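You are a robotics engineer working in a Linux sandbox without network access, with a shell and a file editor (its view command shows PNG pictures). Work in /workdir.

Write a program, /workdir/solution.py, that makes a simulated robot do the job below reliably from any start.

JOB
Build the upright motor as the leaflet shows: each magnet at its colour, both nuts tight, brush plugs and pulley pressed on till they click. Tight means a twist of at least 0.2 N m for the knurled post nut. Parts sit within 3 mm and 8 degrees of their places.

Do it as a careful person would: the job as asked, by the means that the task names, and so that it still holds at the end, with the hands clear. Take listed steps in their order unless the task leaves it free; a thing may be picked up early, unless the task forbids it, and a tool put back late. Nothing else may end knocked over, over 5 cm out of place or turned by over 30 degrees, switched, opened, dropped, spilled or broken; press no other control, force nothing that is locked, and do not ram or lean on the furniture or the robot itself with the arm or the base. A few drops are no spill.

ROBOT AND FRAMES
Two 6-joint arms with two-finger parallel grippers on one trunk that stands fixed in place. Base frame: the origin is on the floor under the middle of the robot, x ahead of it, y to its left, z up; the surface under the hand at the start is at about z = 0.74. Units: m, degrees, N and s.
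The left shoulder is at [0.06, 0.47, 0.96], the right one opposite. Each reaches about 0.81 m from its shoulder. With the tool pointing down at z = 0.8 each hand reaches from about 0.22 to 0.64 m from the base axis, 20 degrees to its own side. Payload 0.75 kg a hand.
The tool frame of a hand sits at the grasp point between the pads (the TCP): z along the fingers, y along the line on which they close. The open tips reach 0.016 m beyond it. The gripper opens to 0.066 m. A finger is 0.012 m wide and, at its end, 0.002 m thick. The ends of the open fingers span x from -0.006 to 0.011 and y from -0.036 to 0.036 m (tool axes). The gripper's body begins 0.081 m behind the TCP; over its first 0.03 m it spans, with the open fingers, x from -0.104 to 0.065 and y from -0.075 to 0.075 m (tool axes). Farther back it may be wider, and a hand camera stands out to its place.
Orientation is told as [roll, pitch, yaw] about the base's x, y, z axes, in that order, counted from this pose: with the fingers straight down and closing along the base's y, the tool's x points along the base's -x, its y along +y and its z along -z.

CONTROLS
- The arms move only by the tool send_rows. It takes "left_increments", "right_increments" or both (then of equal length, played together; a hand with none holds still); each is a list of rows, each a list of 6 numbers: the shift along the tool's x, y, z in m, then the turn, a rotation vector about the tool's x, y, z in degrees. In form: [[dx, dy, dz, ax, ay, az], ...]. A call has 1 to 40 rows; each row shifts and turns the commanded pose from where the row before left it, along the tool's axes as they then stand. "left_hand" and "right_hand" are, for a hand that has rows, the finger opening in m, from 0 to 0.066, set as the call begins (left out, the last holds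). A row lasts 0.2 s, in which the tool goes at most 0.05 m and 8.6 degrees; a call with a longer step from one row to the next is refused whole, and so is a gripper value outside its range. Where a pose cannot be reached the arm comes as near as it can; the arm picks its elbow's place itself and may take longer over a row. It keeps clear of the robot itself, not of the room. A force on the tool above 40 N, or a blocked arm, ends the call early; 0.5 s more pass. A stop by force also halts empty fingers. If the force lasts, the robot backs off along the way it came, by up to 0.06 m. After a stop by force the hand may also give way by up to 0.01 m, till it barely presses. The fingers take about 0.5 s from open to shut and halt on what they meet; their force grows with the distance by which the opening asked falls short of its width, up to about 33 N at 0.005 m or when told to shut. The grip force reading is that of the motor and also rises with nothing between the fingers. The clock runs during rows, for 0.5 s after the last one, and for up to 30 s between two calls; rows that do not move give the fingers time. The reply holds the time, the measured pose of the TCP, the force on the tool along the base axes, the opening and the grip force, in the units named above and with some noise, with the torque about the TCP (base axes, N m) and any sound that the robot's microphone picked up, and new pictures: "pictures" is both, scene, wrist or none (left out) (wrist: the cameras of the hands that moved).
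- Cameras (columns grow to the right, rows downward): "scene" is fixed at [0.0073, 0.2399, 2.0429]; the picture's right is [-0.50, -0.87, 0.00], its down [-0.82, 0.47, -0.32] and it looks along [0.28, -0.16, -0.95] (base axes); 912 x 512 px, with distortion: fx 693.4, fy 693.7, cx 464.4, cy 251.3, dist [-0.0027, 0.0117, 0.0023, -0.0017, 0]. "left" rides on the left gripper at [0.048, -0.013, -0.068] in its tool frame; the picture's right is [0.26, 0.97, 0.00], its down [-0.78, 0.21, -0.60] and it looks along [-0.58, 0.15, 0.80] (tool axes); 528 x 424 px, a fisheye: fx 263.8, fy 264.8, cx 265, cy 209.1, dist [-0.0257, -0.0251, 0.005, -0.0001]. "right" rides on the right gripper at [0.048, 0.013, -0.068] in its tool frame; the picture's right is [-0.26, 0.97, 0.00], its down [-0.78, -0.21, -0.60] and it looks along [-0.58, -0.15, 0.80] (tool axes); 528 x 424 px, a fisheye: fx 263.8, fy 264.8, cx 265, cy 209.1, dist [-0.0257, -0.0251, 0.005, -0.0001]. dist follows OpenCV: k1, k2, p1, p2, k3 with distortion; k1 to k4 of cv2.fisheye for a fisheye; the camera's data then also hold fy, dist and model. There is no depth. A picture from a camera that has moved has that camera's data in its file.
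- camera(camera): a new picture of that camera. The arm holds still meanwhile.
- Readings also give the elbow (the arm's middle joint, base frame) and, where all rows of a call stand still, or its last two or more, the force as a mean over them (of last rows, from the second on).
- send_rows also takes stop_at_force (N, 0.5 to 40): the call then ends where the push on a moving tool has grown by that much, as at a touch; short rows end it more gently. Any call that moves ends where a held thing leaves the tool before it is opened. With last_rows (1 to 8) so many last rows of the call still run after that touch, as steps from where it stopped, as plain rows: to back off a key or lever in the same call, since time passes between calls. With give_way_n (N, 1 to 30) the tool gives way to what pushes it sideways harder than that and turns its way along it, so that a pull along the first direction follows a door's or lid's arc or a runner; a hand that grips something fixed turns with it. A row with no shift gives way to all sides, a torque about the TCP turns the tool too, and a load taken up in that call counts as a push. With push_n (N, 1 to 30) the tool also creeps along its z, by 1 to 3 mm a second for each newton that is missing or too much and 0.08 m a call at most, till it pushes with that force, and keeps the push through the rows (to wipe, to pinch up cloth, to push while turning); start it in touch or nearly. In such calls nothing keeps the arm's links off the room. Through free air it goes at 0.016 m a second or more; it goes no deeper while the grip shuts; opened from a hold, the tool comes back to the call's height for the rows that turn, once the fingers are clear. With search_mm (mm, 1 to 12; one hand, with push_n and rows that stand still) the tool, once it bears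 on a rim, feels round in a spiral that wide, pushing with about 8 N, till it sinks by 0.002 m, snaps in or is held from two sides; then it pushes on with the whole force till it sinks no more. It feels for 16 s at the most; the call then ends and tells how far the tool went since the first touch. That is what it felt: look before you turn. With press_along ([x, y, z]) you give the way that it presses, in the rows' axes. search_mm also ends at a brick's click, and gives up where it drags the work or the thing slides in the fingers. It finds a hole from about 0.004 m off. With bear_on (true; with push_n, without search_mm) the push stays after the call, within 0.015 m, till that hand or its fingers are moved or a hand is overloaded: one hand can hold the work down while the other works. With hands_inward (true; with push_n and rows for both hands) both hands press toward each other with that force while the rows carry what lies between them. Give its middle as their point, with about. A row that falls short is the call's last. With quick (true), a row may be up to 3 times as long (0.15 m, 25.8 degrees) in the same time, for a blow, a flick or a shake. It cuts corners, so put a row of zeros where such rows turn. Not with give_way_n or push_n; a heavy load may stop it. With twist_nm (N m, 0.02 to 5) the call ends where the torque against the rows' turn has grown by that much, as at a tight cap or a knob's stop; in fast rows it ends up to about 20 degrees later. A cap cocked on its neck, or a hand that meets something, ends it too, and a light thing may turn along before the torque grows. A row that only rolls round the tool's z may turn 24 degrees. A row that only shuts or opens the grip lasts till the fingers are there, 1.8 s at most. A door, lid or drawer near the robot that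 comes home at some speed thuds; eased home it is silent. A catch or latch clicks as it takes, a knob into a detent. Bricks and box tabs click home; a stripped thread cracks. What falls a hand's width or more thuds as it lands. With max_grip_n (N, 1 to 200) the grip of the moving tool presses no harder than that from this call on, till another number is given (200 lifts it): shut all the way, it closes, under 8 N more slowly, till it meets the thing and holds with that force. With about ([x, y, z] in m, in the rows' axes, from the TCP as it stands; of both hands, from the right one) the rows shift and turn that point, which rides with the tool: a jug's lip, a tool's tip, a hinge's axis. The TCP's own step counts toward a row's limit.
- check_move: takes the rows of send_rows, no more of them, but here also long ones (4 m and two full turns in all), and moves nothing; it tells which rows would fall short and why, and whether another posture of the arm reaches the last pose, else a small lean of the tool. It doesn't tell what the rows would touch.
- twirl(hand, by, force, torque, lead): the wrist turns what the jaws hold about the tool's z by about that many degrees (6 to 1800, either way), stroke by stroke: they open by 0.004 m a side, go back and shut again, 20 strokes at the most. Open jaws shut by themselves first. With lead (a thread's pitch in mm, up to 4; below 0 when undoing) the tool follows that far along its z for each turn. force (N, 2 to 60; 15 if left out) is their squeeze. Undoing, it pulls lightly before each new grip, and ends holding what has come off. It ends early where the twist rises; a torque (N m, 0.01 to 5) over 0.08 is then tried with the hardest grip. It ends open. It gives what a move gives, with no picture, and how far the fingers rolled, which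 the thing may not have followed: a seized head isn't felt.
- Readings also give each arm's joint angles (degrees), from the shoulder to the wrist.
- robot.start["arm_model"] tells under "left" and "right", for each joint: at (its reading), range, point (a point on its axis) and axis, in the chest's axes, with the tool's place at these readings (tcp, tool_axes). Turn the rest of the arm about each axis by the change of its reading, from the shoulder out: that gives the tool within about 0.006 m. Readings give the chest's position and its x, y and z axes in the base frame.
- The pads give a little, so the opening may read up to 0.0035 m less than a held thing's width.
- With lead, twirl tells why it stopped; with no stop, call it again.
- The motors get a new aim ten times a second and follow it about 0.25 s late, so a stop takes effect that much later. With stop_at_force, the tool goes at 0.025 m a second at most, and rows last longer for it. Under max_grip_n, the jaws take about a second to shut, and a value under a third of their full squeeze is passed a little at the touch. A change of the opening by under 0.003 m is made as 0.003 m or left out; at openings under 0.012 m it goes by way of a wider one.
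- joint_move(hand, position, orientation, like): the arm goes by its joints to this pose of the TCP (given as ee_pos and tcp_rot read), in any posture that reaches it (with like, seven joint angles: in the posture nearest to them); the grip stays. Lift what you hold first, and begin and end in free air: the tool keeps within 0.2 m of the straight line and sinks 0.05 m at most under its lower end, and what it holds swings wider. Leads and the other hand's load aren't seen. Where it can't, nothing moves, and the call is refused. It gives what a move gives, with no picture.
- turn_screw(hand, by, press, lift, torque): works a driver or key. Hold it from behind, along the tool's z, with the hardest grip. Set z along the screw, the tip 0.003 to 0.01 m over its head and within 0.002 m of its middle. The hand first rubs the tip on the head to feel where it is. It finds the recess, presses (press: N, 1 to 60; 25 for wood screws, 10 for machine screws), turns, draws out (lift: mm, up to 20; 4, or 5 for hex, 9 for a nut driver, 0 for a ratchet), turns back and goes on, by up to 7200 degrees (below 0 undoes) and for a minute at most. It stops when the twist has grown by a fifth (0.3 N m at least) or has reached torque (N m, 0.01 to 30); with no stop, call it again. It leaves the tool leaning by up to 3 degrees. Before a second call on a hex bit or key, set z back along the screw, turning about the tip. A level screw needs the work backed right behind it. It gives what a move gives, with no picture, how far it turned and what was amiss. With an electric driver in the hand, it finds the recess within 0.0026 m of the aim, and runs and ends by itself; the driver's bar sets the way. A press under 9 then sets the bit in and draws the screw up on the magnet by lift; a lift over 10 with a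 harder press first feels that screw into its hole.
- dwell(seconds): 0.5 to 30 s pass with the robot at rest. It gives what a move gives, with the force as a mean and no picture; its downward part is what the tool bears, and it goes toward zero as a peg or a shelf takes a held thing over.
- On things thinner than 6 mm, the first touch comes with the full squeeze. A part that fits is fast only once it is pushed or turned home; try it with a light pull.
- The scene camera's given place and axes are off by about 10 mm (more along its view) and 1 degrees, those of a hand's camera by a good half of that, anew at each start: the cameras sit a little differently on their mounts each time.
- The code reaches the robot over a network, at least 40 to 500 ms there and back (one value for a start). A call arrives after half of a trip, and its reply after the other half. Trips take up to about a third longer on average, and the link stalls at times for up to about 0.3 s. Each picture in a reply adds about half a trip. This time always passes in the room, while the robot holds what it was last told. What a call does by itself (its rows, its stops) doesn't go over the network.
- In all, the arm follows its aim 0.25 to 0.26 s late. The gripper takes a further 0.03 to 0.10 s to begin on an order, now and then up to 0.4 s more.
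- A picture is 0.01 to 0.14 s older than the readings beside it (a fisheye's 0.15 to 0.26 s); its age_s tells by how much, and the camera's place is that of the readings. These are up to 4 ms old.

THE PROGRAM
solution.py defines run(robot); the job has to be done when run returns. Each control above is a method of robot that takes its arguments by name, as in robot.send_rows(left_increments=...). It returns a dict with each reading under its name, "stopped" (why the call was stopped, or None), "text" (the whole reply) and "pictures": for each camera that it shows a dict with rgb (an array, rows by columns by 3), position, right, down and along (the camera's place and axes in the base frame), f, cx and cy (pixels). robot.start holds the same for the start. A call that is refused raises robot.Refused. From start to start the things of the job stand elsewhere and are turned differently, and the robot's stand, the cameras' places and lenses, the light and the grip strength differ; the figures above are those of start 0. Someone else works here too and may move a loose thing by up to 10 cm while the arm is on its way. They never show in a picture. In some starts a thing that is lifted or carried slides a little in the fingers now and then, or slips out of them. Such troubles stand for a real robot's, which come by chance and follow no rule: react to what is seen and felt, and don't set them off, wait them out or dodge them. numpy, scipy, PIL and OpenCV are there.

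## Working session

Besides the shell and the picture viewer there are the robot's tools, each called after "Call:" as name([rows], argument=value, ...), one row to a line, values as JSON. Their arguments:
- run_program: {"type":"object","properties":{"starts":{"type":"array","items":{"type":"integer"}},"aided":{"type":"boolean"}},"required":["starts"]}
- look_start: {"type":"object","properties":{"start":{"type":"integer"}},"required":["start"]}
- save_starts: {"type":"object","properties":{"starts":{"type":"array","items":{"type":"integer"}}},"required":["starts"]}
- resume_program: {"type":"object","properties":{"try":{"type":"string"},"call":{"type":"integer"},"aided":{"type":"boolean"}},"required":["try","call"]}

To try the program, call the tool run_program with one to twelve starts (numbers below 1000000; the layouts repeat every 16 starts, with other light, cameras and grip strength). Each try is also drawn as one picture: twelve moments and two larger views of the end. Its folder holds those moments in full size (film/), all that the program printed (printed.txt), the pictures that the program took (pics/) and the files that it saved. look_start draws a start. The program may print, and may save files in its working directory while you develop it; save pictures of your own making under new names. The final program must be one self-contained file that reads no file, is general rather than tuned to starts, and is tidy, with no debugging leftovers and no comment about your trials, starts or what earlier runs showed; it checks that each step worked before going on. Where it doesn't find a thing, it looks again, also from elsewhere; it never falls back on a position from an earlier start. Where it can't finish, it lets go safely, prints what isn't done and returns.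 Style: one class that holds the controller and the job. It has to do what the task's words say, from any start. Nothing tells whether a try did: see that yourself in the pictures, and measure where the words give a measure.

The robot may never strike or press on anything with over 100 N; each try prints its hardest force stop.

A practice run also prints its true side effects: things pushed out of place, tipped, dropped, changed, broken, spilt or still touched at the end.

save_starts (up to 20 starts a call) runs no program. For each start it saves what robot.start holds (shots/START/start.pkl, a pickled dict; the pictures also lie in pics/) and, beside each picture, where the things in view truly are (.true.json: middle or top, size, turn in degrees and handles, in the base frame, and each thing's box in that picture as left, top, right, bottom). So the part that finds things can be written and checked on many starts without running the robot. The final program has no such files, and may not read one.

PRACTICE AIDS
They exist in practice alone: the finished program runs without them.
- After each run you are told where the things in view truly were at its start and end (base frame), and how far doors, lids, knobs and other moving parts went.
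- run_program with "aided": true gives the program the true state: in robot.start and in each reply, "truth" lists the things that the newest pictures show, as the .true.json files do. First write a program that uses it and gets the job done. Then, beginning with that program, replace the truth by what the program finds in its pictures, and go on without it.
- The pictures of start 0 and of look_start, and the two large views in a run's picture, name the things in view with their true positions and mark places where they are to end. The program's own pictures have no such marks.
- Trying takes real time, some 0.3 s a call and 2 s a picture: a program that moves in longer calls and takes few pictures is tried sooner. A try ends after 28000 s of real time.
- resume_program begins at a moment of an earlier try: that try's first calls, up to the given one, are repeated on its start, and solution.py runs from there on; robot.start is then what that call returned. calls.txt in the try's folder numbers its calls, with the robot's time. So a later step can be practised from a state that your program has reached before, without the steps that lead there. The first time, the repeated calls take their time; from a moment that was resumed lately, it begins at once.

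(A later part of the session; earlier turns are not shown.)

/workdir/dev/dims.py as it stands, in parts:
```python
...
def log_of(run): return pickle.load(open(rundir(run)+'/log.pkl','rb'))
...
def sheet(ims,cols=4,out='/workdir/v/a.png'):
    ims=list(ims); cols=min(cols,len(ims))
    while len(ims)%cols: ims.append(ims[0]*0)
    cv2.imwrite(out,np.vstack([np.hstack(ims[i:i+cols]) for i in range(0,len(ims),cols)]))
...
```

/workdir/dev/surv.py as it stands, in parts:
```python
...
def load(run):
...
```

```bash
cd /workdir && for s in 13 1; do echo == $s; grep -v "calibrate\|spotted\|neighbour" runs/028_start$s/debug.txt | cut -c1-200 | sed -n '/DONE ring/,/MISHAP/p'; done
```

```text
== 13
69 DONE ring t=206 [('steel yok', [499, 110, 770], 24.0, 0), ('brown bea', [636, 235, 744], -106.0, 0), ('motor foo', [500, 110, 786], -90.0, 0)]
69 route red magnet [('l', 0.0), ('l', 1.6)] 0.0 0.03 37.4
72 rest sup 0.70 n 121 red magnet [ 0.11 -0.03 -0.2  -0.   -0.   -0.94]
74 rest sup 0.59 n 143 red magnet [-0.11 -0.03 -0.52 -0.   -0.   -0.7 ]
75 at grasp [ 1.25  0.39  0.31  0.05  0.37 -0.26]
76 shut 35.2 32.7
78 held sup 0.68 n 138 [ 0.73 -0.52  0.1  -0.59 -1.43  0.41] loose [0.37 0.33 3.15] slide -1.82
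83 held sup 0.70 n 137 [-0.03  0.28  0.15 -0.69  0.34 -0.54] loose [-0.35  0.93  3.27] slide -0.72
83 foot sup 0.76 n 409 [-0.53  0.5  -0.36  0.02  0.04 -0.14]
83 host sup 0.61 n 127 ring [-0.42  0.7  -0.6  -0.   -0.   -0.  ]
87 held sup 0.69 n 136 [-0.04  0.23  0.16  0.16  0.17 -0.6 ] loose [-0.3   0.56  2.62] slide -0.53
87 foot sup 0.75 n 418 [-0.01 -0.09 -0.13 -0.   -0.01 -0.08]
87 host sup 0.58 n 128 ring [-0.46  0.77 -0.8  -0.   -0.   -0.  ]
88 peck 45.49 [0. 0.] [-0.41 -0.73 -3.91] [1.4, -1.3, 2.3]
89 lower 25.29 [-0.98 -0.48 -0.46] [-1.1, 1.1, 1.0]
90 peck 22.29 [0. 0.] [ 1.31 -0.34  0.46] [-0.2, 0.6, 9.8]
91 peck 22.29 [-0.3  0.3] [ 0.88 -0.27  0.4 ] [0.8, 0.0, 10.2]
92 peck 22.29 [-0.3  0.6] [-0.52  0.22  0.07] [0.1, 0.3, 10.7]
93 peck 22.29 [-0.3  1.2] [-0.82  0.87 -0.  ] [-2.2, 1.5, 9.8]
94 peck 22.29 [ 0.  -1.2] [ 0.71 -1.23  0.25] [0.0, 0.0, 10.7]
95 peck 22.29 [0.3 1.2] [ 0.01 -0.29 -0.41] [2.1, -1.9, 12.7]
96 peck 22.29 [0.  1.5] [-0.33  1.29 -0.43] [0.2, 0.0, 10.8]
97 peck 22.29 [-0.6 -1.2] [-0.35 -2.18 -0.32] [0.2, -0.6, 9.9]
98 peck 22.29 [0.6 1.2] [-0.24  0.4  -0.72] [0.8, -1.6, 12.2]
102 held sup 0.84 n 146 [-0.11  0.08  0.21 -2.2   5.4  -5.3 ] loose [-0.22  0.2   1.43] slide -0.19
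102 foot sup 0.77 n 410 [-0.02  0.11  0.07  0.    0.    0.03]
102 host sup 0.58 n 124 ring [-0.19  1.24 -0.53 -0.   -0.   -0.  ]
107 unsettled [ 1.08  0.33 -0.57 -0.35  0.56  0.24]
108 held sup 0.84 n 145 [-0.05 -0.08  0.24 -0.42  0.18 -0.12] loose [-0.17  0.12  1.44] slide -0.17
108 foot sup 0.73 n 374 [ 0.16  0.    0.06  0.   -0.02  0.02]
108 host sup 0.66 n 133 ring [ 0.08  1.32 -0.83 -0.   -0.   -0.  ]
109 peck 45.62 [0.  0.3] [-1.29 -0.7  -5.55] [-2.8, 2.3, 2.1]
110 lower 25.42 [-0.62  0.34 -0.3 ] [-3.4, 3.1, 1.4]
111 peck 22.42 [0. 0.] [ 1.9  -1.14 -0.98] [1.3, -0.6, 8.5]
112 peck 22.42 [0. 0.] [ 0.57 -0.35 -1.19] [0.0, -1.0, 8.4]
113 peck 22.42 [-0.3  0.9] [ 0.25 -0.19 -0.96] [1.7, -1.4, 7.8]
114 peck 22.42 [-0.6  1.2] [ 0.35  0.65 -1.23] [2.3, -1.9, 6.2]
115 stopped stopped in row 2 (left hand): the held thing left the tool; the commanded pose is now the measured one
115 MISHAP the red magnet is not between the fingers any more
== 1
69 DONE ring t=213 [('steel yok', [500, 10, 770], 125.0, 0), ('brown bea', [342, 6, 744], -86.0, 0), ('motor foo', [500, 10, 786], -90.0, 0)]
69 route red magnet [('l', 1.6), ('l', 5.8)] 20.0 19.97 37.4
72 rest sup 0.92 n 98 red magnet [-0.35 -0.69 -0.11 -0.   -0.   -0.19]
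75 rest sup 0.84 n 106 red magnet [ 0.49  0.08 -0.24 -0.   -0.   -0.12]
76 at grasp [-0.79 -0.09 -0.46 -0.02  0.07 -0.09]
77 shut 35.4 32.7
79 held sup 0.90 n 103 [-0.05 -0.13  0.1  -0.07 -0.15  0.07] loose [-0.17  0.27  1.95] slide -1.27
83 held sup 0.88 n 104 [ 0.    0.01  0.05 -0.23  0.34  0.37] loose [-0.06  0.21  0.89] slide -0.56
83 foot sup 0.82 n 491 [-0.49 -0.33 -0.13 -0.03  0.08 -0.17]
83 host sup 0.78 n 122 ring [-0.75  0.54 -0.5  -0.   -0.   -0.  ]
88 unsettled [-0.08  0.5   0.56  0.12  0.09  0.12]
89 held sup 0.90 n 104 [-0.05  0.06  0.06 -0.07 -0.1  -0.31] loose [-0.11  0.23  0.88] slide -0.47
89 foot sup 0.85 n 480 [ 0.03  0.13 -0.04  0.    0.   -0.06]
89 host sup 0.77 n 124 ring [-0.88  0.51 -0.45 -0.   -0.   -0.  ]
90 peck 46.22 [0. 0.] [ 0.56 -0.59 -2.69] [1.5, 0.0, 2.2]
91 lower 26.02 [ 0.31  0.   -1.75] [0.6, 0.7, 1.7]
92 peck 23.02 [0. 0.] [ 0.92 -1.59 -0.03] [0.8, 0.6, 6.5]
93 peck 23.02 [0. 0.] [-0.34  1.33 -3.71] [2.7, -1.3, 5.1]
94 lower 13.82 [-0.06  0.51  5.44] [-7.9, 8.5, 9.9]
95 held sup 0.84 n 83 [-0.34  0.    0.01  0.58  2.2  -0.07] loose [-0.42  0.45  1.84] slide -0.68
95 bedded [-0.29 -0.3   3.2  -1.04  1.76  0.26]
96 lower 11.82 [ 1.04 -2.21  8.42] [-3.1, 5.4, 15.6]
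97 held sup 0.79 n 77 [ 0.15  0.01  0.05 -0.05 -0.18  0.53] loose [0.12 0.22 1.04] slide -0.92
97 bedded [-2.25 -0.82  3.28 -0.97  2.18 -0.3 ]
101 held sup 0.84 n 102 [-0.6   0.12  0.07 -0.33 -3.4   0.01] loose [-0.71  0.42  1.42] slide 0.15
101 foot sup 0.81 n 492 [-1.1   0.78 -0.16  0.   -0.01  0.08]
101 host sup 0.76 n 127 ring [-0.53  1.28 -0.48 -0.   -0.   -0.  ]
105 held sup 0.85 n 103 [ 0.03  0.04  0.06 -0.44  0.12 -0.05] loose [-0.05  0.29  1.16] slide -0.8
105 foot sup 0.83 n 471 [-0.13 -0.24  0.16 -0.01  0.01 -0.02]
105 host sup 0.72 n 124 ring [-0.59  1.39 -0.51 -0.   -0.   -0.  ]
106 peck 46.22 [0.3 0. ] [ 0.64 -0.61 -3.14] [0.5, -0.9, 0.6]
107 lower 26.02 [1.26 0.51 0.41] [0.0, -0.8, 1.4]
108 peck 23.02 [0. 0.] [ 1.31  0.36 -3.26] [1.7, -0.2, 5.1]
109 lower 13.82 [0.79 0.02 5.83] [2.4, 1.0, 11.8]
110 held sup 0.84 n 87 [-0.15 -0.66  0.03 -0.22  0.1  -0.4 ] loose [-0.28 -0.21  1.83] slide -1.05
110 bedded [ 0.14 -1.49  2.86  0.56  0.7   1.04]
111 lower 11.82 [ 1.85 -0.49  7.92] [-2.3, 4.8, 17.2]
112 held sup 0.66 n 80 [ 0.09 -0.02  0.01 -0.86  1.41 -0.5 ] loose [0.18 0.55 2.47] slide -2.16
112 bedded [-1.26 -1.7   3.34  1.1   2.41  1.66]
115 held sup 0.80 n 102 [ 0.1  -0.29  0.01 -0.25 -1.52 -5.89] loose [ 0.21 -0.65 -1.2 ] slide 0.56
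115 foot sup 0.82 n 450 [ 0.12 -0.14 -0.06  0.    0.   -0.01]
115 host sup 0.73 n 126 ring [-0.27  1.47 -0.68 -0.   -0.   -0.  ]
119 held sup 0.84 n 103 [-0.    0.08  0.06 -0.16  0.13 -0.74] loose [-0.13  0.57  2.07] slide -1.4
119 foot sup 0.83 n 457 [ 0.15 -0.16  0.02 -0.01 -0.01  0.08]
119 host sup 0.75 n 121 ring [-0.14  1.47 -0.69 -0.   -0.   -0.  ]
120 peck 46.18 [ 0.3 -0.3] [ 0.24 -0.03 -5.37] [1.4, -1.3, 1.6]
121 lower 25.98 [ 0.43  1.36 -1.08] [-1.8, 0.2, 0.9]
122 peck 22.98 [0. 0.] [ 2.61 -0.78  0.86] [3.6, -1.6, 7.9]
123 peck 22.98 [0. 0.] [ 1.45 -0.61  0.98] [2.8, -1.6, 7.6]
124 peck 22.98 [-0.6  0. ] [0.15 0.94 0.99] [0.8, 0.0, 6.6]
125 peck 22.98 [-0.9 -0.3] [-0.66 -0.04  1.12] [-1.3, 2.0, 8.1]
126 peck 22.98 [-2.1  0.6] [-1.21 -0.47  0.32] [2.3, -1.8, 6.5]
127 stopped stopped in row 4 (left hand): the held thing left the tool; the commanded pose is now the measured one
127 MISHAP the red magnet is not between the fingers any more
```

```bash
cd /workdir && ./show 028_start1/ 0089_held 0095_held 0097_held 0110_held 2>/dev/null || true; ls runs/028_start1/dbg | sed -n 1,40p | tr '\n' ' '; cat > /tmp/s.py <<'EOF'
from dims import *
ims=[]
for run,ns in (('028_start1/',(89,95,97,110)),('028_start0/',(84,99,128,130))):
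    L=log_of(run.rstrip('/') if run!='028_start1/' else '028_start1/..//028_start1') if 0 else pickle.load(open(f'/workdir/runs/{run}log.pkl','rb'))
    for n in ns:
        im=list(L[n]['r']['pictures'].values())[0]['rgb'][:,:,::-1]; im=cv2.rotate(im,cv2.ROTATE_180)
        ims.append(cv2.resize((255*(im[30:330,110:410]/255.)**.7).astype(np.uint8),(480,480),interpolation=cv2.INTER_CUBIC))
sheet(ims)
EOF
./py /tmp/s.py; sed -i "s#def rundir(run): return .*#def rundir(run): return sorted(glob.glob(f'/workdir/runs/{run}*'),key=len)[0]#" dev/dims.py; sed -i "s#run=glob.glob(f'/workdir/runs/{sys.argv\[1\]}\*')\[0\]#run=sorted(glob.glob(f'/workdir/runs/{sys.argv[1]}*'),key=len)[0]#" show; echo; grep -v "calibrate\|spotted\|neighbour" runs/028_start19/debug.txt | cut -c1-200 | sed -n '/DONE ring/,/DONE blue/p'
```

```text
0049_rest.jpg 0051_rest.jpg 0056_held.jpg 0060_held.jpg 0063_held.jpg 0066_held.jpg 0069_placed.jpg 0072_rest.jpg 0075_rest.jpg 0079_held.jpg 0083_held.jpg 0083_host.jpg 0089_held.jpg 0089_host.jpg 0095_held.jpg 0097_held.jpg 0101_held.jpg 0101_host.jpg 0105_held.jpg 0105_host.jpg 0110_held.jpg 0112_held.jpg 0115_held.jpg 0115_host.jpg 0119_held.jpg 0119_host.jpg 
68 DONE ring t=222 [('steel yok', [450, 60, 770], 107.0, 0), ('brown bea', [568, 235, 744], -121.0, 0), ('motor foo', [450, 60, 786], -90.0, 0)]
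68 route red magnet [('l', 3.1), ('l', 4.5)] 30.0 30.05 37.4
72 rest sup 0.82 n 121 red magnet [ 0.21  0.16 -0.49  0.    0.   -0.79]
75 rest sup 0.93 n 135 red magnet [-0.58  0.11 -0.97 -0.    0.   -0.35]
76 at grasp [ 0.29 -0.7  -0.9  -0.01 -0.05 -0.22]
77 shut 35.4 29.8
79 held sup 0.98 n 113 [ 0.42  0.17  0.11 -0.26 -1.64 -0.01] loose [0.45 0.14 0.64] slide -0.56
84 held sup 0.92 n 107 [ 0.05 -0.07  0.08 -0.13  0.36 -0.17] loose [ 0.07 -0.07  0.62] slide -0.14
84 foot sup 0.83 n 283 [-0.71 -0.32 -0.04  0.04  0.   -0.16]
84 host sup 0.74 n 112 ring [ 0.33 -0.47 -0.18  0.    0.   -0.  ]
88 held sup 0.93 n 105 [ 0.   -0.06  0.04 -0.42  0.06 -0.12] loose [ 0.02 -0.05  0.39] slide -0.06
88 foot sup 0.86 n 265 [ 0.3   0.14 -0.09  0.01 -0.03  0.  ]
88 host sup 0.70 n 115 ring [ 0.32 -0.6  -0.3   0.    0.   -0.  ]
89 peck 46.01 [0. 0.] [ 0.67 -0.05 -5.49] [1.1, -0.6, 1.7]
90 lower 25.81 [0.59 0.08 0.77] [1.1, -1.3, 2.4]
91 peck 22.81 [0. 0.] [-0.02  0.69 -5.03] [0.7, -0.4, 3.2]
92 lower 13.61 [ 0.57 -0.02  3.96] [-3.4, 3.4, 7.4]
93 held sup 0.81 n 28 [-0.06 -0.03  0.02  0.04  2.82  0.43] loose [-0.32  0.05  2.08] slide 0.19
93 bedded [ 1.49 -0.65  0.17 -0.71 -2.55  0.53]
96 foot sup 0.85 n 302 [-0.12  0.09  0.15 -0.01  0.02  0.04]
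96 placed sup 0.80 n 52 [-0.07  0.05 -1.02  0.67 -2.98 -0.18]
96 DONE red magnet t=291 [('red magne', [450, 78, 776], 90.0, 0), ('blue magn', [432, 161, 759], -71.0, 0), ('motor foo', [450, 60, 786], -90.0, 0)]
96 route blue magnet [('l', 0.2), ('l', 3.2)] 10.0 10.01 37.4
99 rest sup 0.79 n 133 blue magnet [ 0.57 -0.14 -0.32 -0.   -0.    0.39]
101 rest sup 0.73 n 162 blue magnet [ 0.48 -0.04 -0.63 -0.   -0.   -0.23]
102 at grasp [ 1.22 -0.42 -1.52 -0.14 -0.07  0.39]
103 shut 35.4 30.3
105 held sup 0.87 n 156 [ 0.81  0.16  0.19  0.08 -0.95 -0.01] loose [0.71 0.19 1.26] slide -1.31
108 held sup 0.85 n 154 [ 0.07 -0.03  0.22 -0.02 -0.44 -0.08] loose [-0.04  0.01  1.26] slide -0.23
108 foot sup 0.81 n 278 [ 0.23 -0.19 -0.26 -0.    0.02  0.08]
108 host sup 0.75 n 155 ring [ 0.12 -0.64 -1.07  0.01  0.   -0.  ]
111 held sup 0.80 n 155 [-0.01 -0.07  0.25 -0.17  0.65  0.33] loose [-0.15  0.06  1.34] slide -0.1
111 foot sup 0.80 n 296 [ 0.01  0.01  0.17  0.   -0.01 -0.1 ]
111 host sup 0.74 n 136 ring [-0.01 -0.61 -0.72  0.    0.   -0.  ]
112 peck 46.08 [0. 0.] [ 0.08 -0.6  -5.49] [0.4, -0.5, 1.8]
113 lower 25.88 [-0.35 -0.26  0.42] [1.3, -0.4, 1.6]
114 peck 22.88 [0. 0.] [-0.23  0.37 -5.99] [0.2, -0.9, 1.2]
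115 lower 13.68 [-0.2   0.17  2.81] [-2.3, 3.8, 7.0]
116 held sup 0.78 n 118 [-0.01  0.02  0.04  0.15  0.5   0.24] loose [-0.06  0.09  0.42] slide -0.01
116 bedded [-0.41  0.01 -0.07  0.66  1.14 -0.48]
119 foot sup 0.82 n 360 [-0.01  0.    0.08 -0.02 -0.01  0.06]
119 placed sup 0.85 n 127 [-0.21 -0.22 -1.73  0.4  -0.29 -0.57]
119 DONE blue magnet t=344 [('red magne', [450, 78, 776], 90.0, 0), ('blue magn', [449, 42, 776], -90.0, 0), ('motor foo', [450, 60, 786], -90.0, 0)]
```

View /workdir/v/a.png

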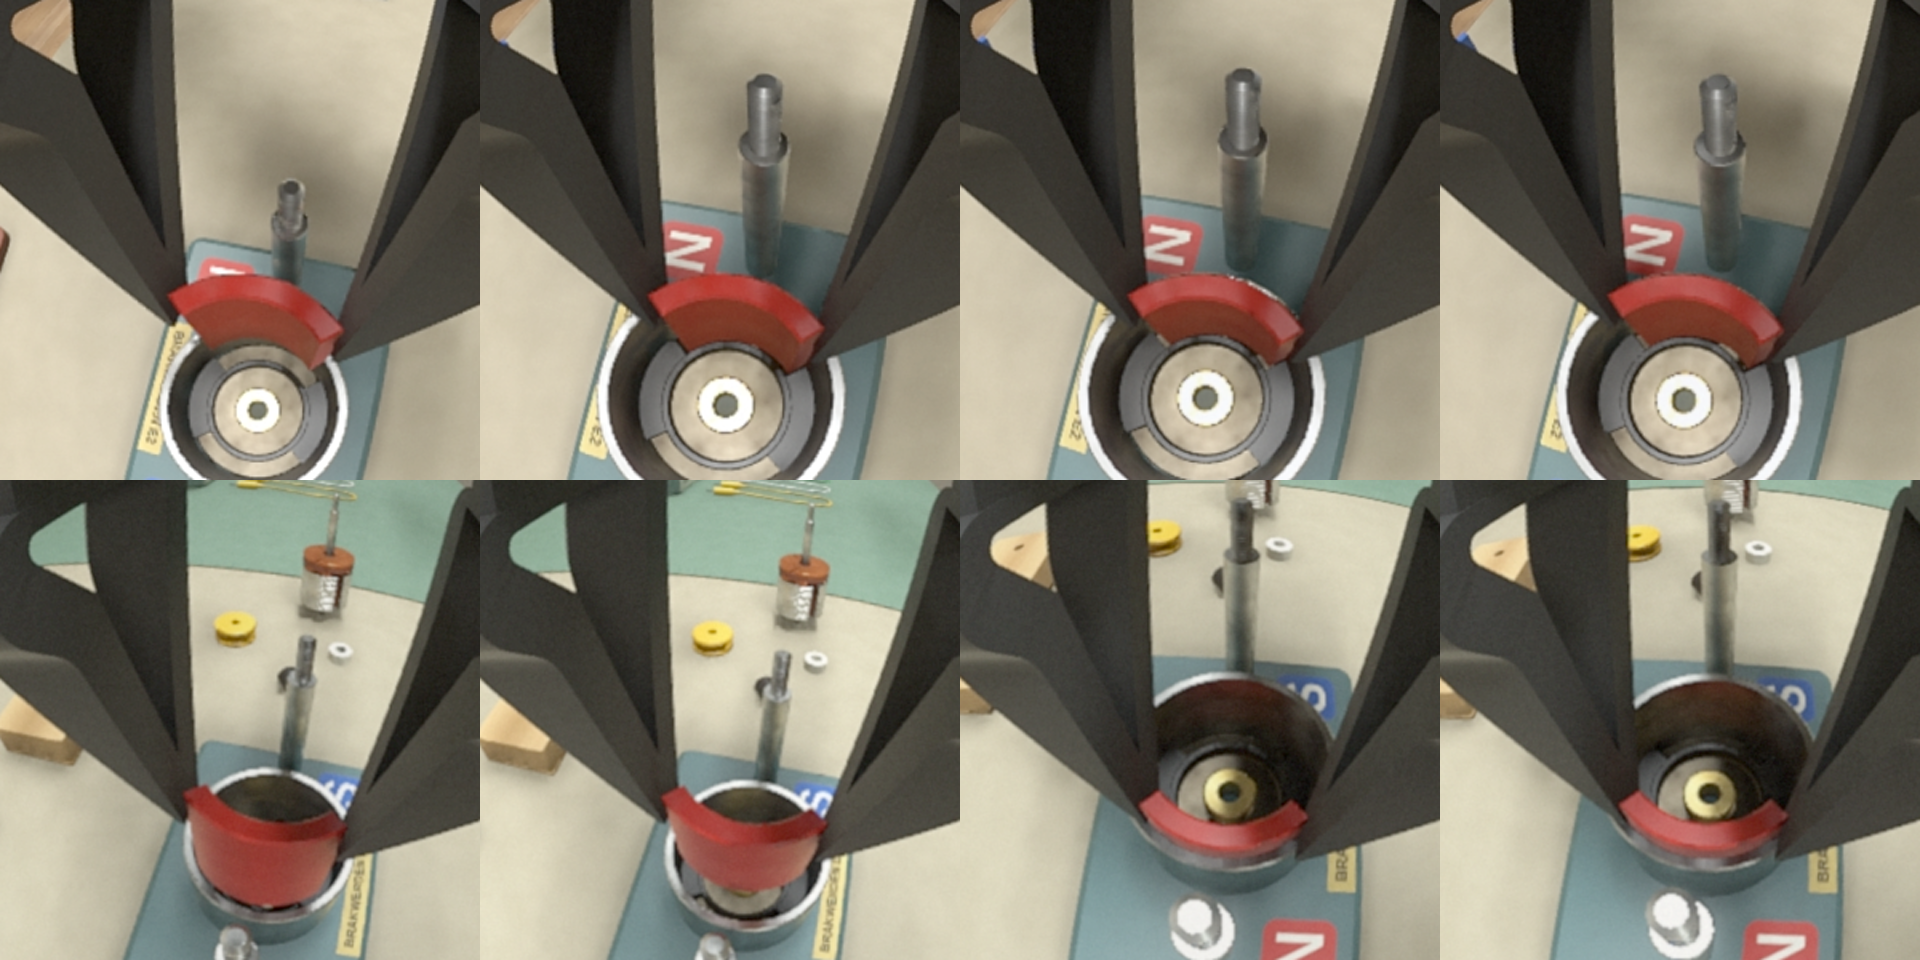

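```bash
cd /workdir && grep -v "calibrate\|spotted\|neighbour" runs/028_start19/debug.txt | cut -c1-170 | sed -n '/DONE blue/,/DONE left nut/p' | sed 's/  */ /g'
```

```text
119 DONE blue magnet t=344 [('red magne', [450, 78, 776], 90.0, 0), ('blue magn', [449, 42, 776], -90.0, 0), ('motor foo', [450, 60, 786], -90.0, 0)]
119 route armature [('l', 0.2), ('l', 0.4)] 10.0 10.03 36
122 rest sup 0.82 n 255 armature [ 0.02 0.46 -0.02 -0. 0. -0. ]
126 rest sup 0.81 n 281 armature [ 0.09 -0.18 -0.15 0. 0. 0. ]
127 at grasp [-0.86 0.92 0.06 0.16 -0.27 -0.13]
128 shut 35.1 30.0
130 held sup 0.83 n 329 [-0.16 0.03 0.38 0.26 -0.03 -0.31] loose [-0.1 0.05 0.84] slide -0.06
135 held sup 0.79 n 316 [ 3.42 -0.03 4.78 -0.11 0.01 0.15] loose [ 3.44 -0.01 4.93] slide -5.84
135 foot sup 0.89 n 186 [-0.19 0.22 -0.2 0.02 0.03 -0. ]
136 held sup 0.77 n 316 [ 0.01 0.02 0.07 -0.01 0.04 0.02] loose [0.04 0.05 0.26] slide -0.11
136 foot sup 0.89 n 183 [ 0.17 -0.04 0.04 -0. -0.01 0.03]
137 peck 42.59 [0. 0.] [ 1.06 -3.25 -0.8 ] [3.0, -1.5, 3.9]
138 peck 42.59 [0. 0.] [-2.02 -1.31 -0.36] [-0.2, 0.0, 6.8]
139 peck 42.59 [0. 0.3] [-1.2 0.82 -5.49] [-0.2, -1.8, 0.2]
140 lower 26.19 [-0.29 0.42 1.02] [0.7, -0.3, 0.2]
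141 peck 23.19 [0. 0.] [ 0.44 -0.88 0.35] [-0.2, -0.6, 8.5]
142 peck 23.19 [0. 0.3] [ 0.85 -0.47 0.25] [0.7, -1.0, 9.3]
143 peck 23.19 [-0.3 0.3] [ 0.17 2.79 -7.43] [1.5, -0.7, 0.1]
144 lower 11.69 [-0.17 0.23 2.87] [-2.4, 2.5, 4.2]
145 held sup 0.61 n 228 [ 2.48 0.16 1.83 0.25 -0.9 -0.45] loose [ 2.12 -0.14 -2.99] slide -2.34
145 bedded [-0.31 -0.38 -3.03 -0.17 -0.22 -0.07]
148 foot sup 0.90 n 255 [ 0.02 0.02 0.23 -0. 0. -0.07]
148 placed sup 0.74 n 282 [-0.16 0.6 1.07 -0.68 -0.1 0. ]
148 DONE armature t=418 [('copper ar', [450, 60, 804], -153.0, 0), ('motor foo', [450, 60, 786], -90.0, 0)]
148 route collar [('l', 0.1), ('l', 2.2)] 10.0 9.99 15
151 rest sup 0.86 n 98 collar [ 0.86 -0.01 -0.05 -0. 0. -0. ]
153 rest sup 0.76 n 106 collar [ 0.53 -0.14 0.04 -0. 0. 0. ]
155 at grasp [ 0. -0.83 0.06 0.24 -0.46 0.03]
156 shut 13.7 30.3
158 held sup 0.78 n 73 [-0.1 0.02 -0.04 0.02 2.37 -0.03] loose [-0.03 -0.03 -1.29] slide 0.33
162 held sup 0.77 n 74 [ 0.11 0.15 -0.02 0.19 2.52 -0.3 ] loose [ 0.18 0.09 -0.71] slide -0.11
162 foot sup 0.83 n 340 [-0.1 0.72 -0.15 0.01 -0.01 0.13]
162 host sup 0.73 n 256 armature [ 0.05 0.06 -0.16 -0.14 0.07 -0. ]
165 held sup 0.81 n 74 [ 0.02 0.01 -0.02 0.19 0.95 -0.31] loose [ 0.05 -0.02 -0.57] slide 0.03
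165 foot sup 0.81 n 309 [-0.03 -0.26 0.03 -0.01 -0. 0.16]
165 host sup 0.72 n 254 armature [ 0.07 0.15 -0.16 -0.13 -0.08 -0. ]
166 peck 112.81 [0. 0.] [-0.25 0.07 -3.54] [1.0, -1.2, 2.8]
167 lower 102.81 [ 0.43 -0.61 -0.03] [1.3, -0.3, 1.9]
168 peck 99.81 [0. 0.] [ 0.02 -0.54 -4.92] [0.8, -0.4, 2.2]
169 lower 63.61 [ 0.66 -0.76 3. ] [0.2, 0.2, 5.8]
170 held sup 0.76 n 49 [ 0.23 -0.01 0.01 0.02 0.42 -0.03] loose [ 0.11 0.04 -0.46] slide -0.06
170 bedded [ 0.61 -0.32 -0.24 -0.74 1.06 -0.19]
173 foot sup 0.85 n 328 [ 0.22 -0.33 0.02 -0. -0.01 -0.11]
173 placed sup 0.94 n 83 [-0.06 0.3 0.44 -1.32 2.31 -0. ]
173 DONE collar t=478 [('white thr', [450, 60, 810], -6.0, 0), ('motor foo', [450, 60, 786], -90.0, 0)]
173 route bridge [('l', 1.1), ('l', 0.6)] 10.0 10.01 28
176 rest sup 0.91 n 213 bridge [-0.05 -0.36 0.16 0. 0. -0.22]
178 rest sup 0.93 n 210 bridge [ 0.35 -0.14 0.16 0. 0. -0.08]
179 at grasp [ 0.21 0.08 -0.34 0.03 0.08 -0.15]
180 shut 27.3 30.3
182 held sup 0.88 n 199 [-0.24 -0.02 -0.2 0.67 0.14 -0.53] loose [-0.25 -0.09 -0.47] slide 0.44
188 held sup 0.88 n 200 [-0.02 -0.06 -0.03 0.57 0.02 -0.51] loose [-0.02 -0.04 0.03] slide 0.02
188 foot sup 0.96 n 85 [-0.35 0.1 -0.35 0.02 0.01 -0.24]
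188 host sup 0.00 n 0 armature [ 0.07 0.15 -0.16 -0.13 -0.08 -0. ]
190 held sup 0.87 n 200 [-0.05 -0.03 -0.06 0.16 0.09 -0.16] loose [-0.06 -0.03 -0.05] slide 0.09
190 foot sup 0.94 n 95 [-0.14 -0.05 0.04 -0. 0. 0.02]
190 host sup 0.40 n 8 armature [-0.01 -0.02 0.02 3.08 -0.81 -0.01]
191 peck 112.52 [0. 0.] [ 0.65 0.41 -3.92] [0.8, -0.6, 2.0]
192 lower 102.52 [ 0.18 -0.2 0.76] [0.9, -0.4, 1.9]
193 peck 99.52 [0. 0.] [-0.17 -0.08 -5.64] [1.2, -2.0, 2.2]
194 lower 95.02 [-0.27 -0.08 -1.54] [-1.5, 1.0, 1.4]
195 peck 92.02 [0. 0.] [ 0.05 -0.36 -3.74] [0.7, -0.6, 2.1]
196 lower 72.02 [ 0.15 -0.55 3.08] [3.3, -2.0, 9.9]
197 held sup 0.91 n 137 [ 0.25 0.05 0.03 -0.55 0.2 0.4 ] loose [0.25 0.06 0.09] slide -0.37
197 bedded [ 0.47 0.25 -0.08 0.67 0.12 0.19]
200 foot sup 0.87 n 179 [ 0.38 -0.27 0.24 -0. 0. 0. ]
200 placed sup 0.95 n 226 [-0.19 -0. -0.38 0.74 -0.2 0.2 ]
200 DONE bridge t=543 [('brown bea', [450, 60, 819], 90.0, 0), ('motor foo', [450, 60, 786], -90.0, 0)]
200 route left nut [('l', 1.4), ('l', 1.5)] 20.0 19.99 24.2
203 rest sup 0.92 n 143 left nut [ 1.15 -0. -0.06 -0. -0. -0. ]
205 rest sup 0.82 n 150 left nut [ 0.51 -0. 0. -0. -0. 0. ]
207 at grasp [-0.5 -0.81 0.78 0.24 -0.54 -0.29]
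208 shut 23.5 29.9
210 held sup 0.86 n 134 [-0.42 0.13 0.01 -0.11 -0.31 0.25] loose [-0.53 0.25 0.85] slide 0.55
214 held sup 0.75 n 135 [ 0.01 -0.08 0.01 0.33 -0.1 -0.63] loose [ 0.09 -0.1 -0.43] slide -0.06
214 foot sup 0.76 n 156 [ 0.32 0.54 -0.18 0. -0.01 0.31]
218 held sup 0.80 n 133 [ 0.01 -0.03 0. 0.06 0.23 -0.12] loose [ 0.1 -0.05 -0.6 ] slide -0.05
218 foot sup 0.76 n 151 [-0.13 0.12 0.08 -0. 0. 0.08]
219 peck 92.16 [0. 0.] [ 0.48 0.12 -3.7 ] [-0.9, 0.1, 6.5]
220 lower 85.66 [0.59 0.11 2.8 ] [-1.7, 1.0, 9.2]
221 held sup 0.80 n 134 [-0.15 0.04 -0.01 -0.27 -0.28 0.51] loose [-0.03 -0.02 -0.81] slide 0.15
221 bedded [ 0.72 0.17 5.41 -0.11 0.04 -0.33]
224 foot sup 0.76 n 155 [-0.28 -0.06 -0.06 -0. 0. 0.25]
224 placed sup 0.78 n 150 [ 0.1 0. 5.94 -0.43 1.38 0. ]
227 foot sup 0.87 n 167 [-0.27 -0.25 -0.16 0. -0. -0.31]
232 centred 1 [-0.44 -0.1 1.88]
233 foot sup 0.95 n 108 [-0.31 -0.18 0.28 -0. 0. -0.09]
233 placed sup 0.75 n 147 [ 0.2 0.31 5.88 -0.28 -0.3 0. ]
236 centred 1 [ 0.51 1.12 -0.51]
237 foot sup 0.95 n 96 [ 0.15 0.06 -0.12 0. -0. -0.06]
237 placed sup 0.73 n 147 [-0.14 0.51 4.76 -0.09 0.71 -0. ]
240 centred 1 [-0.02 1.49 -1.12]
241 foot sup 0.90 n 102 [-0.24 0.09 0.15 0. 0. -0.05]
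241 placed sup 0.74 n 148 [ 0.07 0.31 4.36 -0.96 -0.12 -0. ]
244 centred 1 [ 0.78 1.33 -0.29]
245 foot sup 0.98 n 100 [-0.12 0.86 -0.13 0. -0. 0.82]
245 placed sup 0.69 n 146 [ 0.28 -0.03 4.21 0.1 -0.08 -0. ]
248 centred 1 [ 0.51 0.04 -1.16]
249 foot sup 0.99 n 93 [ 0.08 -0. 0.07 0. 0. 0.1 ]
249 placed sup 0.74 n 148 [ 0.36 -0.13 3.66 -0.43 0.21 0. ]
252 centred 1 [ 0.91 -0.16 -1.03]
253 foot sup 0.99 n 94 [-0.13 0.1 -0.2 -0. -0. 0.04]
253 placed sup 0.73 n 147 [ 0.21 0.07 2.22 -0.62 0.64 0. ]
256 centred 1 [ 0.26 0.52 -1.12]
257 foot sup 0.99 n 94 [ 0.02 -0.03 0.1 -0. 0. 0.01]
257 placed sup 0.74 n 147 [ 0.33 -0.13 1.9 -0.36 0.72 0. ]
260 centred 1 [ 0.14 0.13 -1.21]
261 foot sup 0.98 n 93 [ 0.05 0.17 -0.08 0. -0. -0.08]
261 placed sup 0.71 n 146 [ 0.38 -0.04 1.11 0.09 -0.15 0. ]
262 stopped stopped in row 26 (left hand): the torque grew by the amount asked; the commanded pose is now the measured one
265 centred 1 [ 1.38 0.38 -0.32]
266 foot sup 0.98 n 95 [-0.02 0.03 0. -0. 0. 0.02]
266 placed sup 0.75 n 146 [ 0.4 -0.06 0.48 -0.12 0.2 -0. ]
273 loaded 23.7 [-1.29 47.2 87.3 ] [2.1, -1.3, 15.8]
274 tightened 23.4 19.98 -0.39 [-0.35 47.89 83.57]
279 centred 1 [ 0.26 -0.91 1.43]
280 stopped stopped in row 10 (left hand): the torque grew by the amount asked; the commanded pose is now the measured one
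289 centred 3 [ 0.8 2.51 -1.37]
290 foot sup 0.98 n 94 [ 0.24 -0.24 0.1 0. 0. 0. ]
290 placed sup 0.71 n 145 [ 0.28 0.11 0.4 -0.08 -0.24 0. ]
296 loaded 23.4 [-0.36 47.02 88.69] [1.5, -1.2, 17.1]
297 tightened 23.4 20.74 -0.26 [-0.44 47.65 83.64]
302 centred 1 [-0.1 -0.27 0.87]
303 stopped stopped in row 15 (left hand): the torque grew by the amount asked; the commanded pose is now the measured one
312 centred 3 [ 1.58 -2.07 -0.55]
313 foot sup 0.92 n 76 [ 1.69 0.75 -0.01 -0. -0. -2.11]
313 placed sup 0.71 n 146 [ 0.37 0.19 0.26 -0.58 0.2 0. ]
318 loaded 23.7 [-0.19 46.91 88. ] [-4.3, 3.6, 15.0]
319 tightened 23.7 20.95 -0.18 [-0.04 47.73 83.28]
324 centred 1 [-0.09 0.64 0.23]
325 stopped stopped in row 16 (left hand): the torque grew by the amount asked; the commanded pose is now the measured one
330 centred 2 [-0.64 -0.76 -0.05]
331 foot sup 0.81 n 71 [ 2.54 1.19 -0.07 0. -0. -2.23]
331 placed sup 0.75 n 147 [ 0.29 0.2 0.21 -0.34 0.53 -0. ]
336 loaded 23.9 [-0.42 47. 88.93] [-3.9, 4.4, 14.3]
337 tightened 23.8 20.53 -0.21 [ 0.05 47.94 83.71]
346 centred 3 [-1.29 0.11 -1.01]
347 stopped stopped in row 15 (left hand): the held thing left the tool; the commanded pose is now the measured one
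356 centred 3 [ 2.01 1.54 -0.39]
357 foot sup 0.38 n 58 [ 3.66 0.95 -0.02 0. -0. -0.97]
357 foot sup 0.61 n 50 [ 4.53 2. 0.02 0. 0. -3.63]
357 placed sup 0.77 n 146 [ 0.37 0.21 0.26 -0.46 -0.26 -0. ]
362 loaded 23.7 [-0.47 46.66 88.35] [0.9, -1.0, 15.8]
363 tightened 23.9 20.38 -0.35 [-0.65 47.9 83.4 ]
374 centred 3 [-2.23 -0. -1.09]
375 stopped stopped in row 13 (left hand): the torque grew by the amount asked; the commanded pose is now the measured one
382 centred 3 [-0.09 0.18 -1.06]
383 foot sup 0.99 n 94 [ 0.33 0.1 0.03 -0. 0. -0.09]
383 placed sup 0.73 n 147 [ 0.32 0.22 0.13 -0.23 -0.7 -0. ]
389 loaded 23.7 [-0.81 46.88 87.9 ] [-3.7, 2.9, 15.5]
390 tightened 23.7 19.96 -0.23 [-0.32 47.25 83.41]
399 centred 3 [-1.34 -0.38 -1.02]
400 stopped stopped in row 10 (left hand): the torque grew by the amount asked; the commanded pose is now the measured one
409 centred 3 [-1.39 1.78 -1.67]
410 foot sup 1.00 n 94 [-0.47 0.09 -0. 0. -0. 0.17]
410 placed sup 0.77 n 147 [ 0.41 0.18 0.3 -0.57 -1.29 -0. ]
416 loaded 23.4 [-0.66 46.78 87.84] [2.2, -1.2, 16.7]
417 tightened 23.3 20.28 -0.2 [-0.65 47.44 83.1 ]
422 centred 1 [ 0.07 -0.76 1.7 ]
423 stopped stopped in row 15 (left hand): the held thing left the tool; the commanded pose is now the measured one
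432 centred 3 [-1.9 -6.19 -0.17]
433 foot sup 0.25 n 61 [ 6.42 -2.33 -0.08 0. -0. -0.09]
433 foot sup 0.55 n 51 [ 9.78 8.54 -0.12 0. -0. 4.65]
433 placed sup 0.27 n 149 [ 0.81 0.09 0.77 -0.29 2.53 0. ]
434 foot sup 0.24 n 61 [ 6.62 -2.29 -0.08 0. -0. -0.06]
434 foot sup 0.54 n 50 [10.08 8.65 -0.1 0. -0. 4.83]
434 placed sup 0.26 n 149 [ 0.9 0.04 1.08 -0.16 2.59 0. ]
438 foot sup 0.40 n 191 [ 4.36 6.68 -0.13 0. -0. -0.8 ]
438 foot sup 0.70 n 200 [ 9.92 10.15 -0.13 0. -0. 5.82]
438 placed sup 0.89 n 129 [ 0.07 0. -0.41 -0.17 0.27 0. ]
438 MISHAP the left nut was out of sight
440 foot sup 0.88 n 171 [0.1 0.16 0.02 0. 0. 0.16]
445 centred 1 [-1.32 0.48 0.76]
446 foot sup 0.96 n 97 [ 0.1 -0.29 0.2 0. 0. -0.05]
446 placed sup 0.75 n 146 [ 0.26 0.39 0. 0.26 -0.42 0. ]
447 stopped stopped in row 17 (left hand): the torque grew by the amount asked; the commanded pose is now the measured one
456 centred 3 [-0.63 -0.27 -1.97]
457 foot sup 0.92 n 96 [-0.16 0.16 -0.03 -0. 0. 0.02]
457 placed sup 0.72 n 147 [ 0.27 0. 0.18 -0.53 -0.37 0. ]
462 loaded 23.4 [ 0.07 46.46 88.07] [1.6, -2.1, 15.9]
463 tightened 23.4 20.68 -0.14 [-0.3 46.82 83.22]
468 centred 1 [ 0.39 0.4 -0.38]
469 stopped stopped in row 16 (left hand): the torque grew by the amount asked; the commanded pose is now the measured one
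474 centred 2 [-1.18 0.37 -1.55]
475 foot sup 0.94 n 96 [ 0. -0.13 0.06 0. 0. 0.02]
475 placed sup 0.69 n 146 [ 0.12 0.28 -0.02 -0.28 0.37 -0. ]
481 loaded 23.4 [-0.5 46.81 88.09] [-3.4, 3.5, 13.6]
482 tightened 23.4 20.31 -0.2 [-0.28 47.85 83.03]
487 centred 1 [ 0. 1.03 -0.14]
488 stopped stopped in row 12 (left hand): the torque grew by the amount asked; the commanded pose is now the measured one
491 centred 1 [-0.85 0.38 -0.94]
492 foot sup 0.95 n 95 [-0.23 0.2 -0.06 -0. 0. -0.06]
492 placed sup 0.71 n 147 [ 0.28 0.09 0.29 -0.4 -0.05 0. ]
497 loaded 23.7 [ 0.54 46.25 88.23] [-0.7, 1.2, 14.6]
498 stopped stopped in row 10 (left hand): the torque grew by the amount asked; the commanded pose is now the measured one
499 tightened 23.5 -3.16 -0.06 [ 0.26 46.29 86.34]
504 foot sup 0.86 n 189 [ 0.47 -0.5 -0.21 0. -0.01 0.07]
504 placed sup 0.87 n 143 [-0.01 0.08 -0.06 -0.53 0.09 0. ]
504 DONE left nut t=1250 [('knurled p', [470, 120, 829], 133.0, 0), ('knurled p', [337, -56, 746], -14.0, 0), ('motor foo', [470, 74, 786], -91.0, 0)]
```

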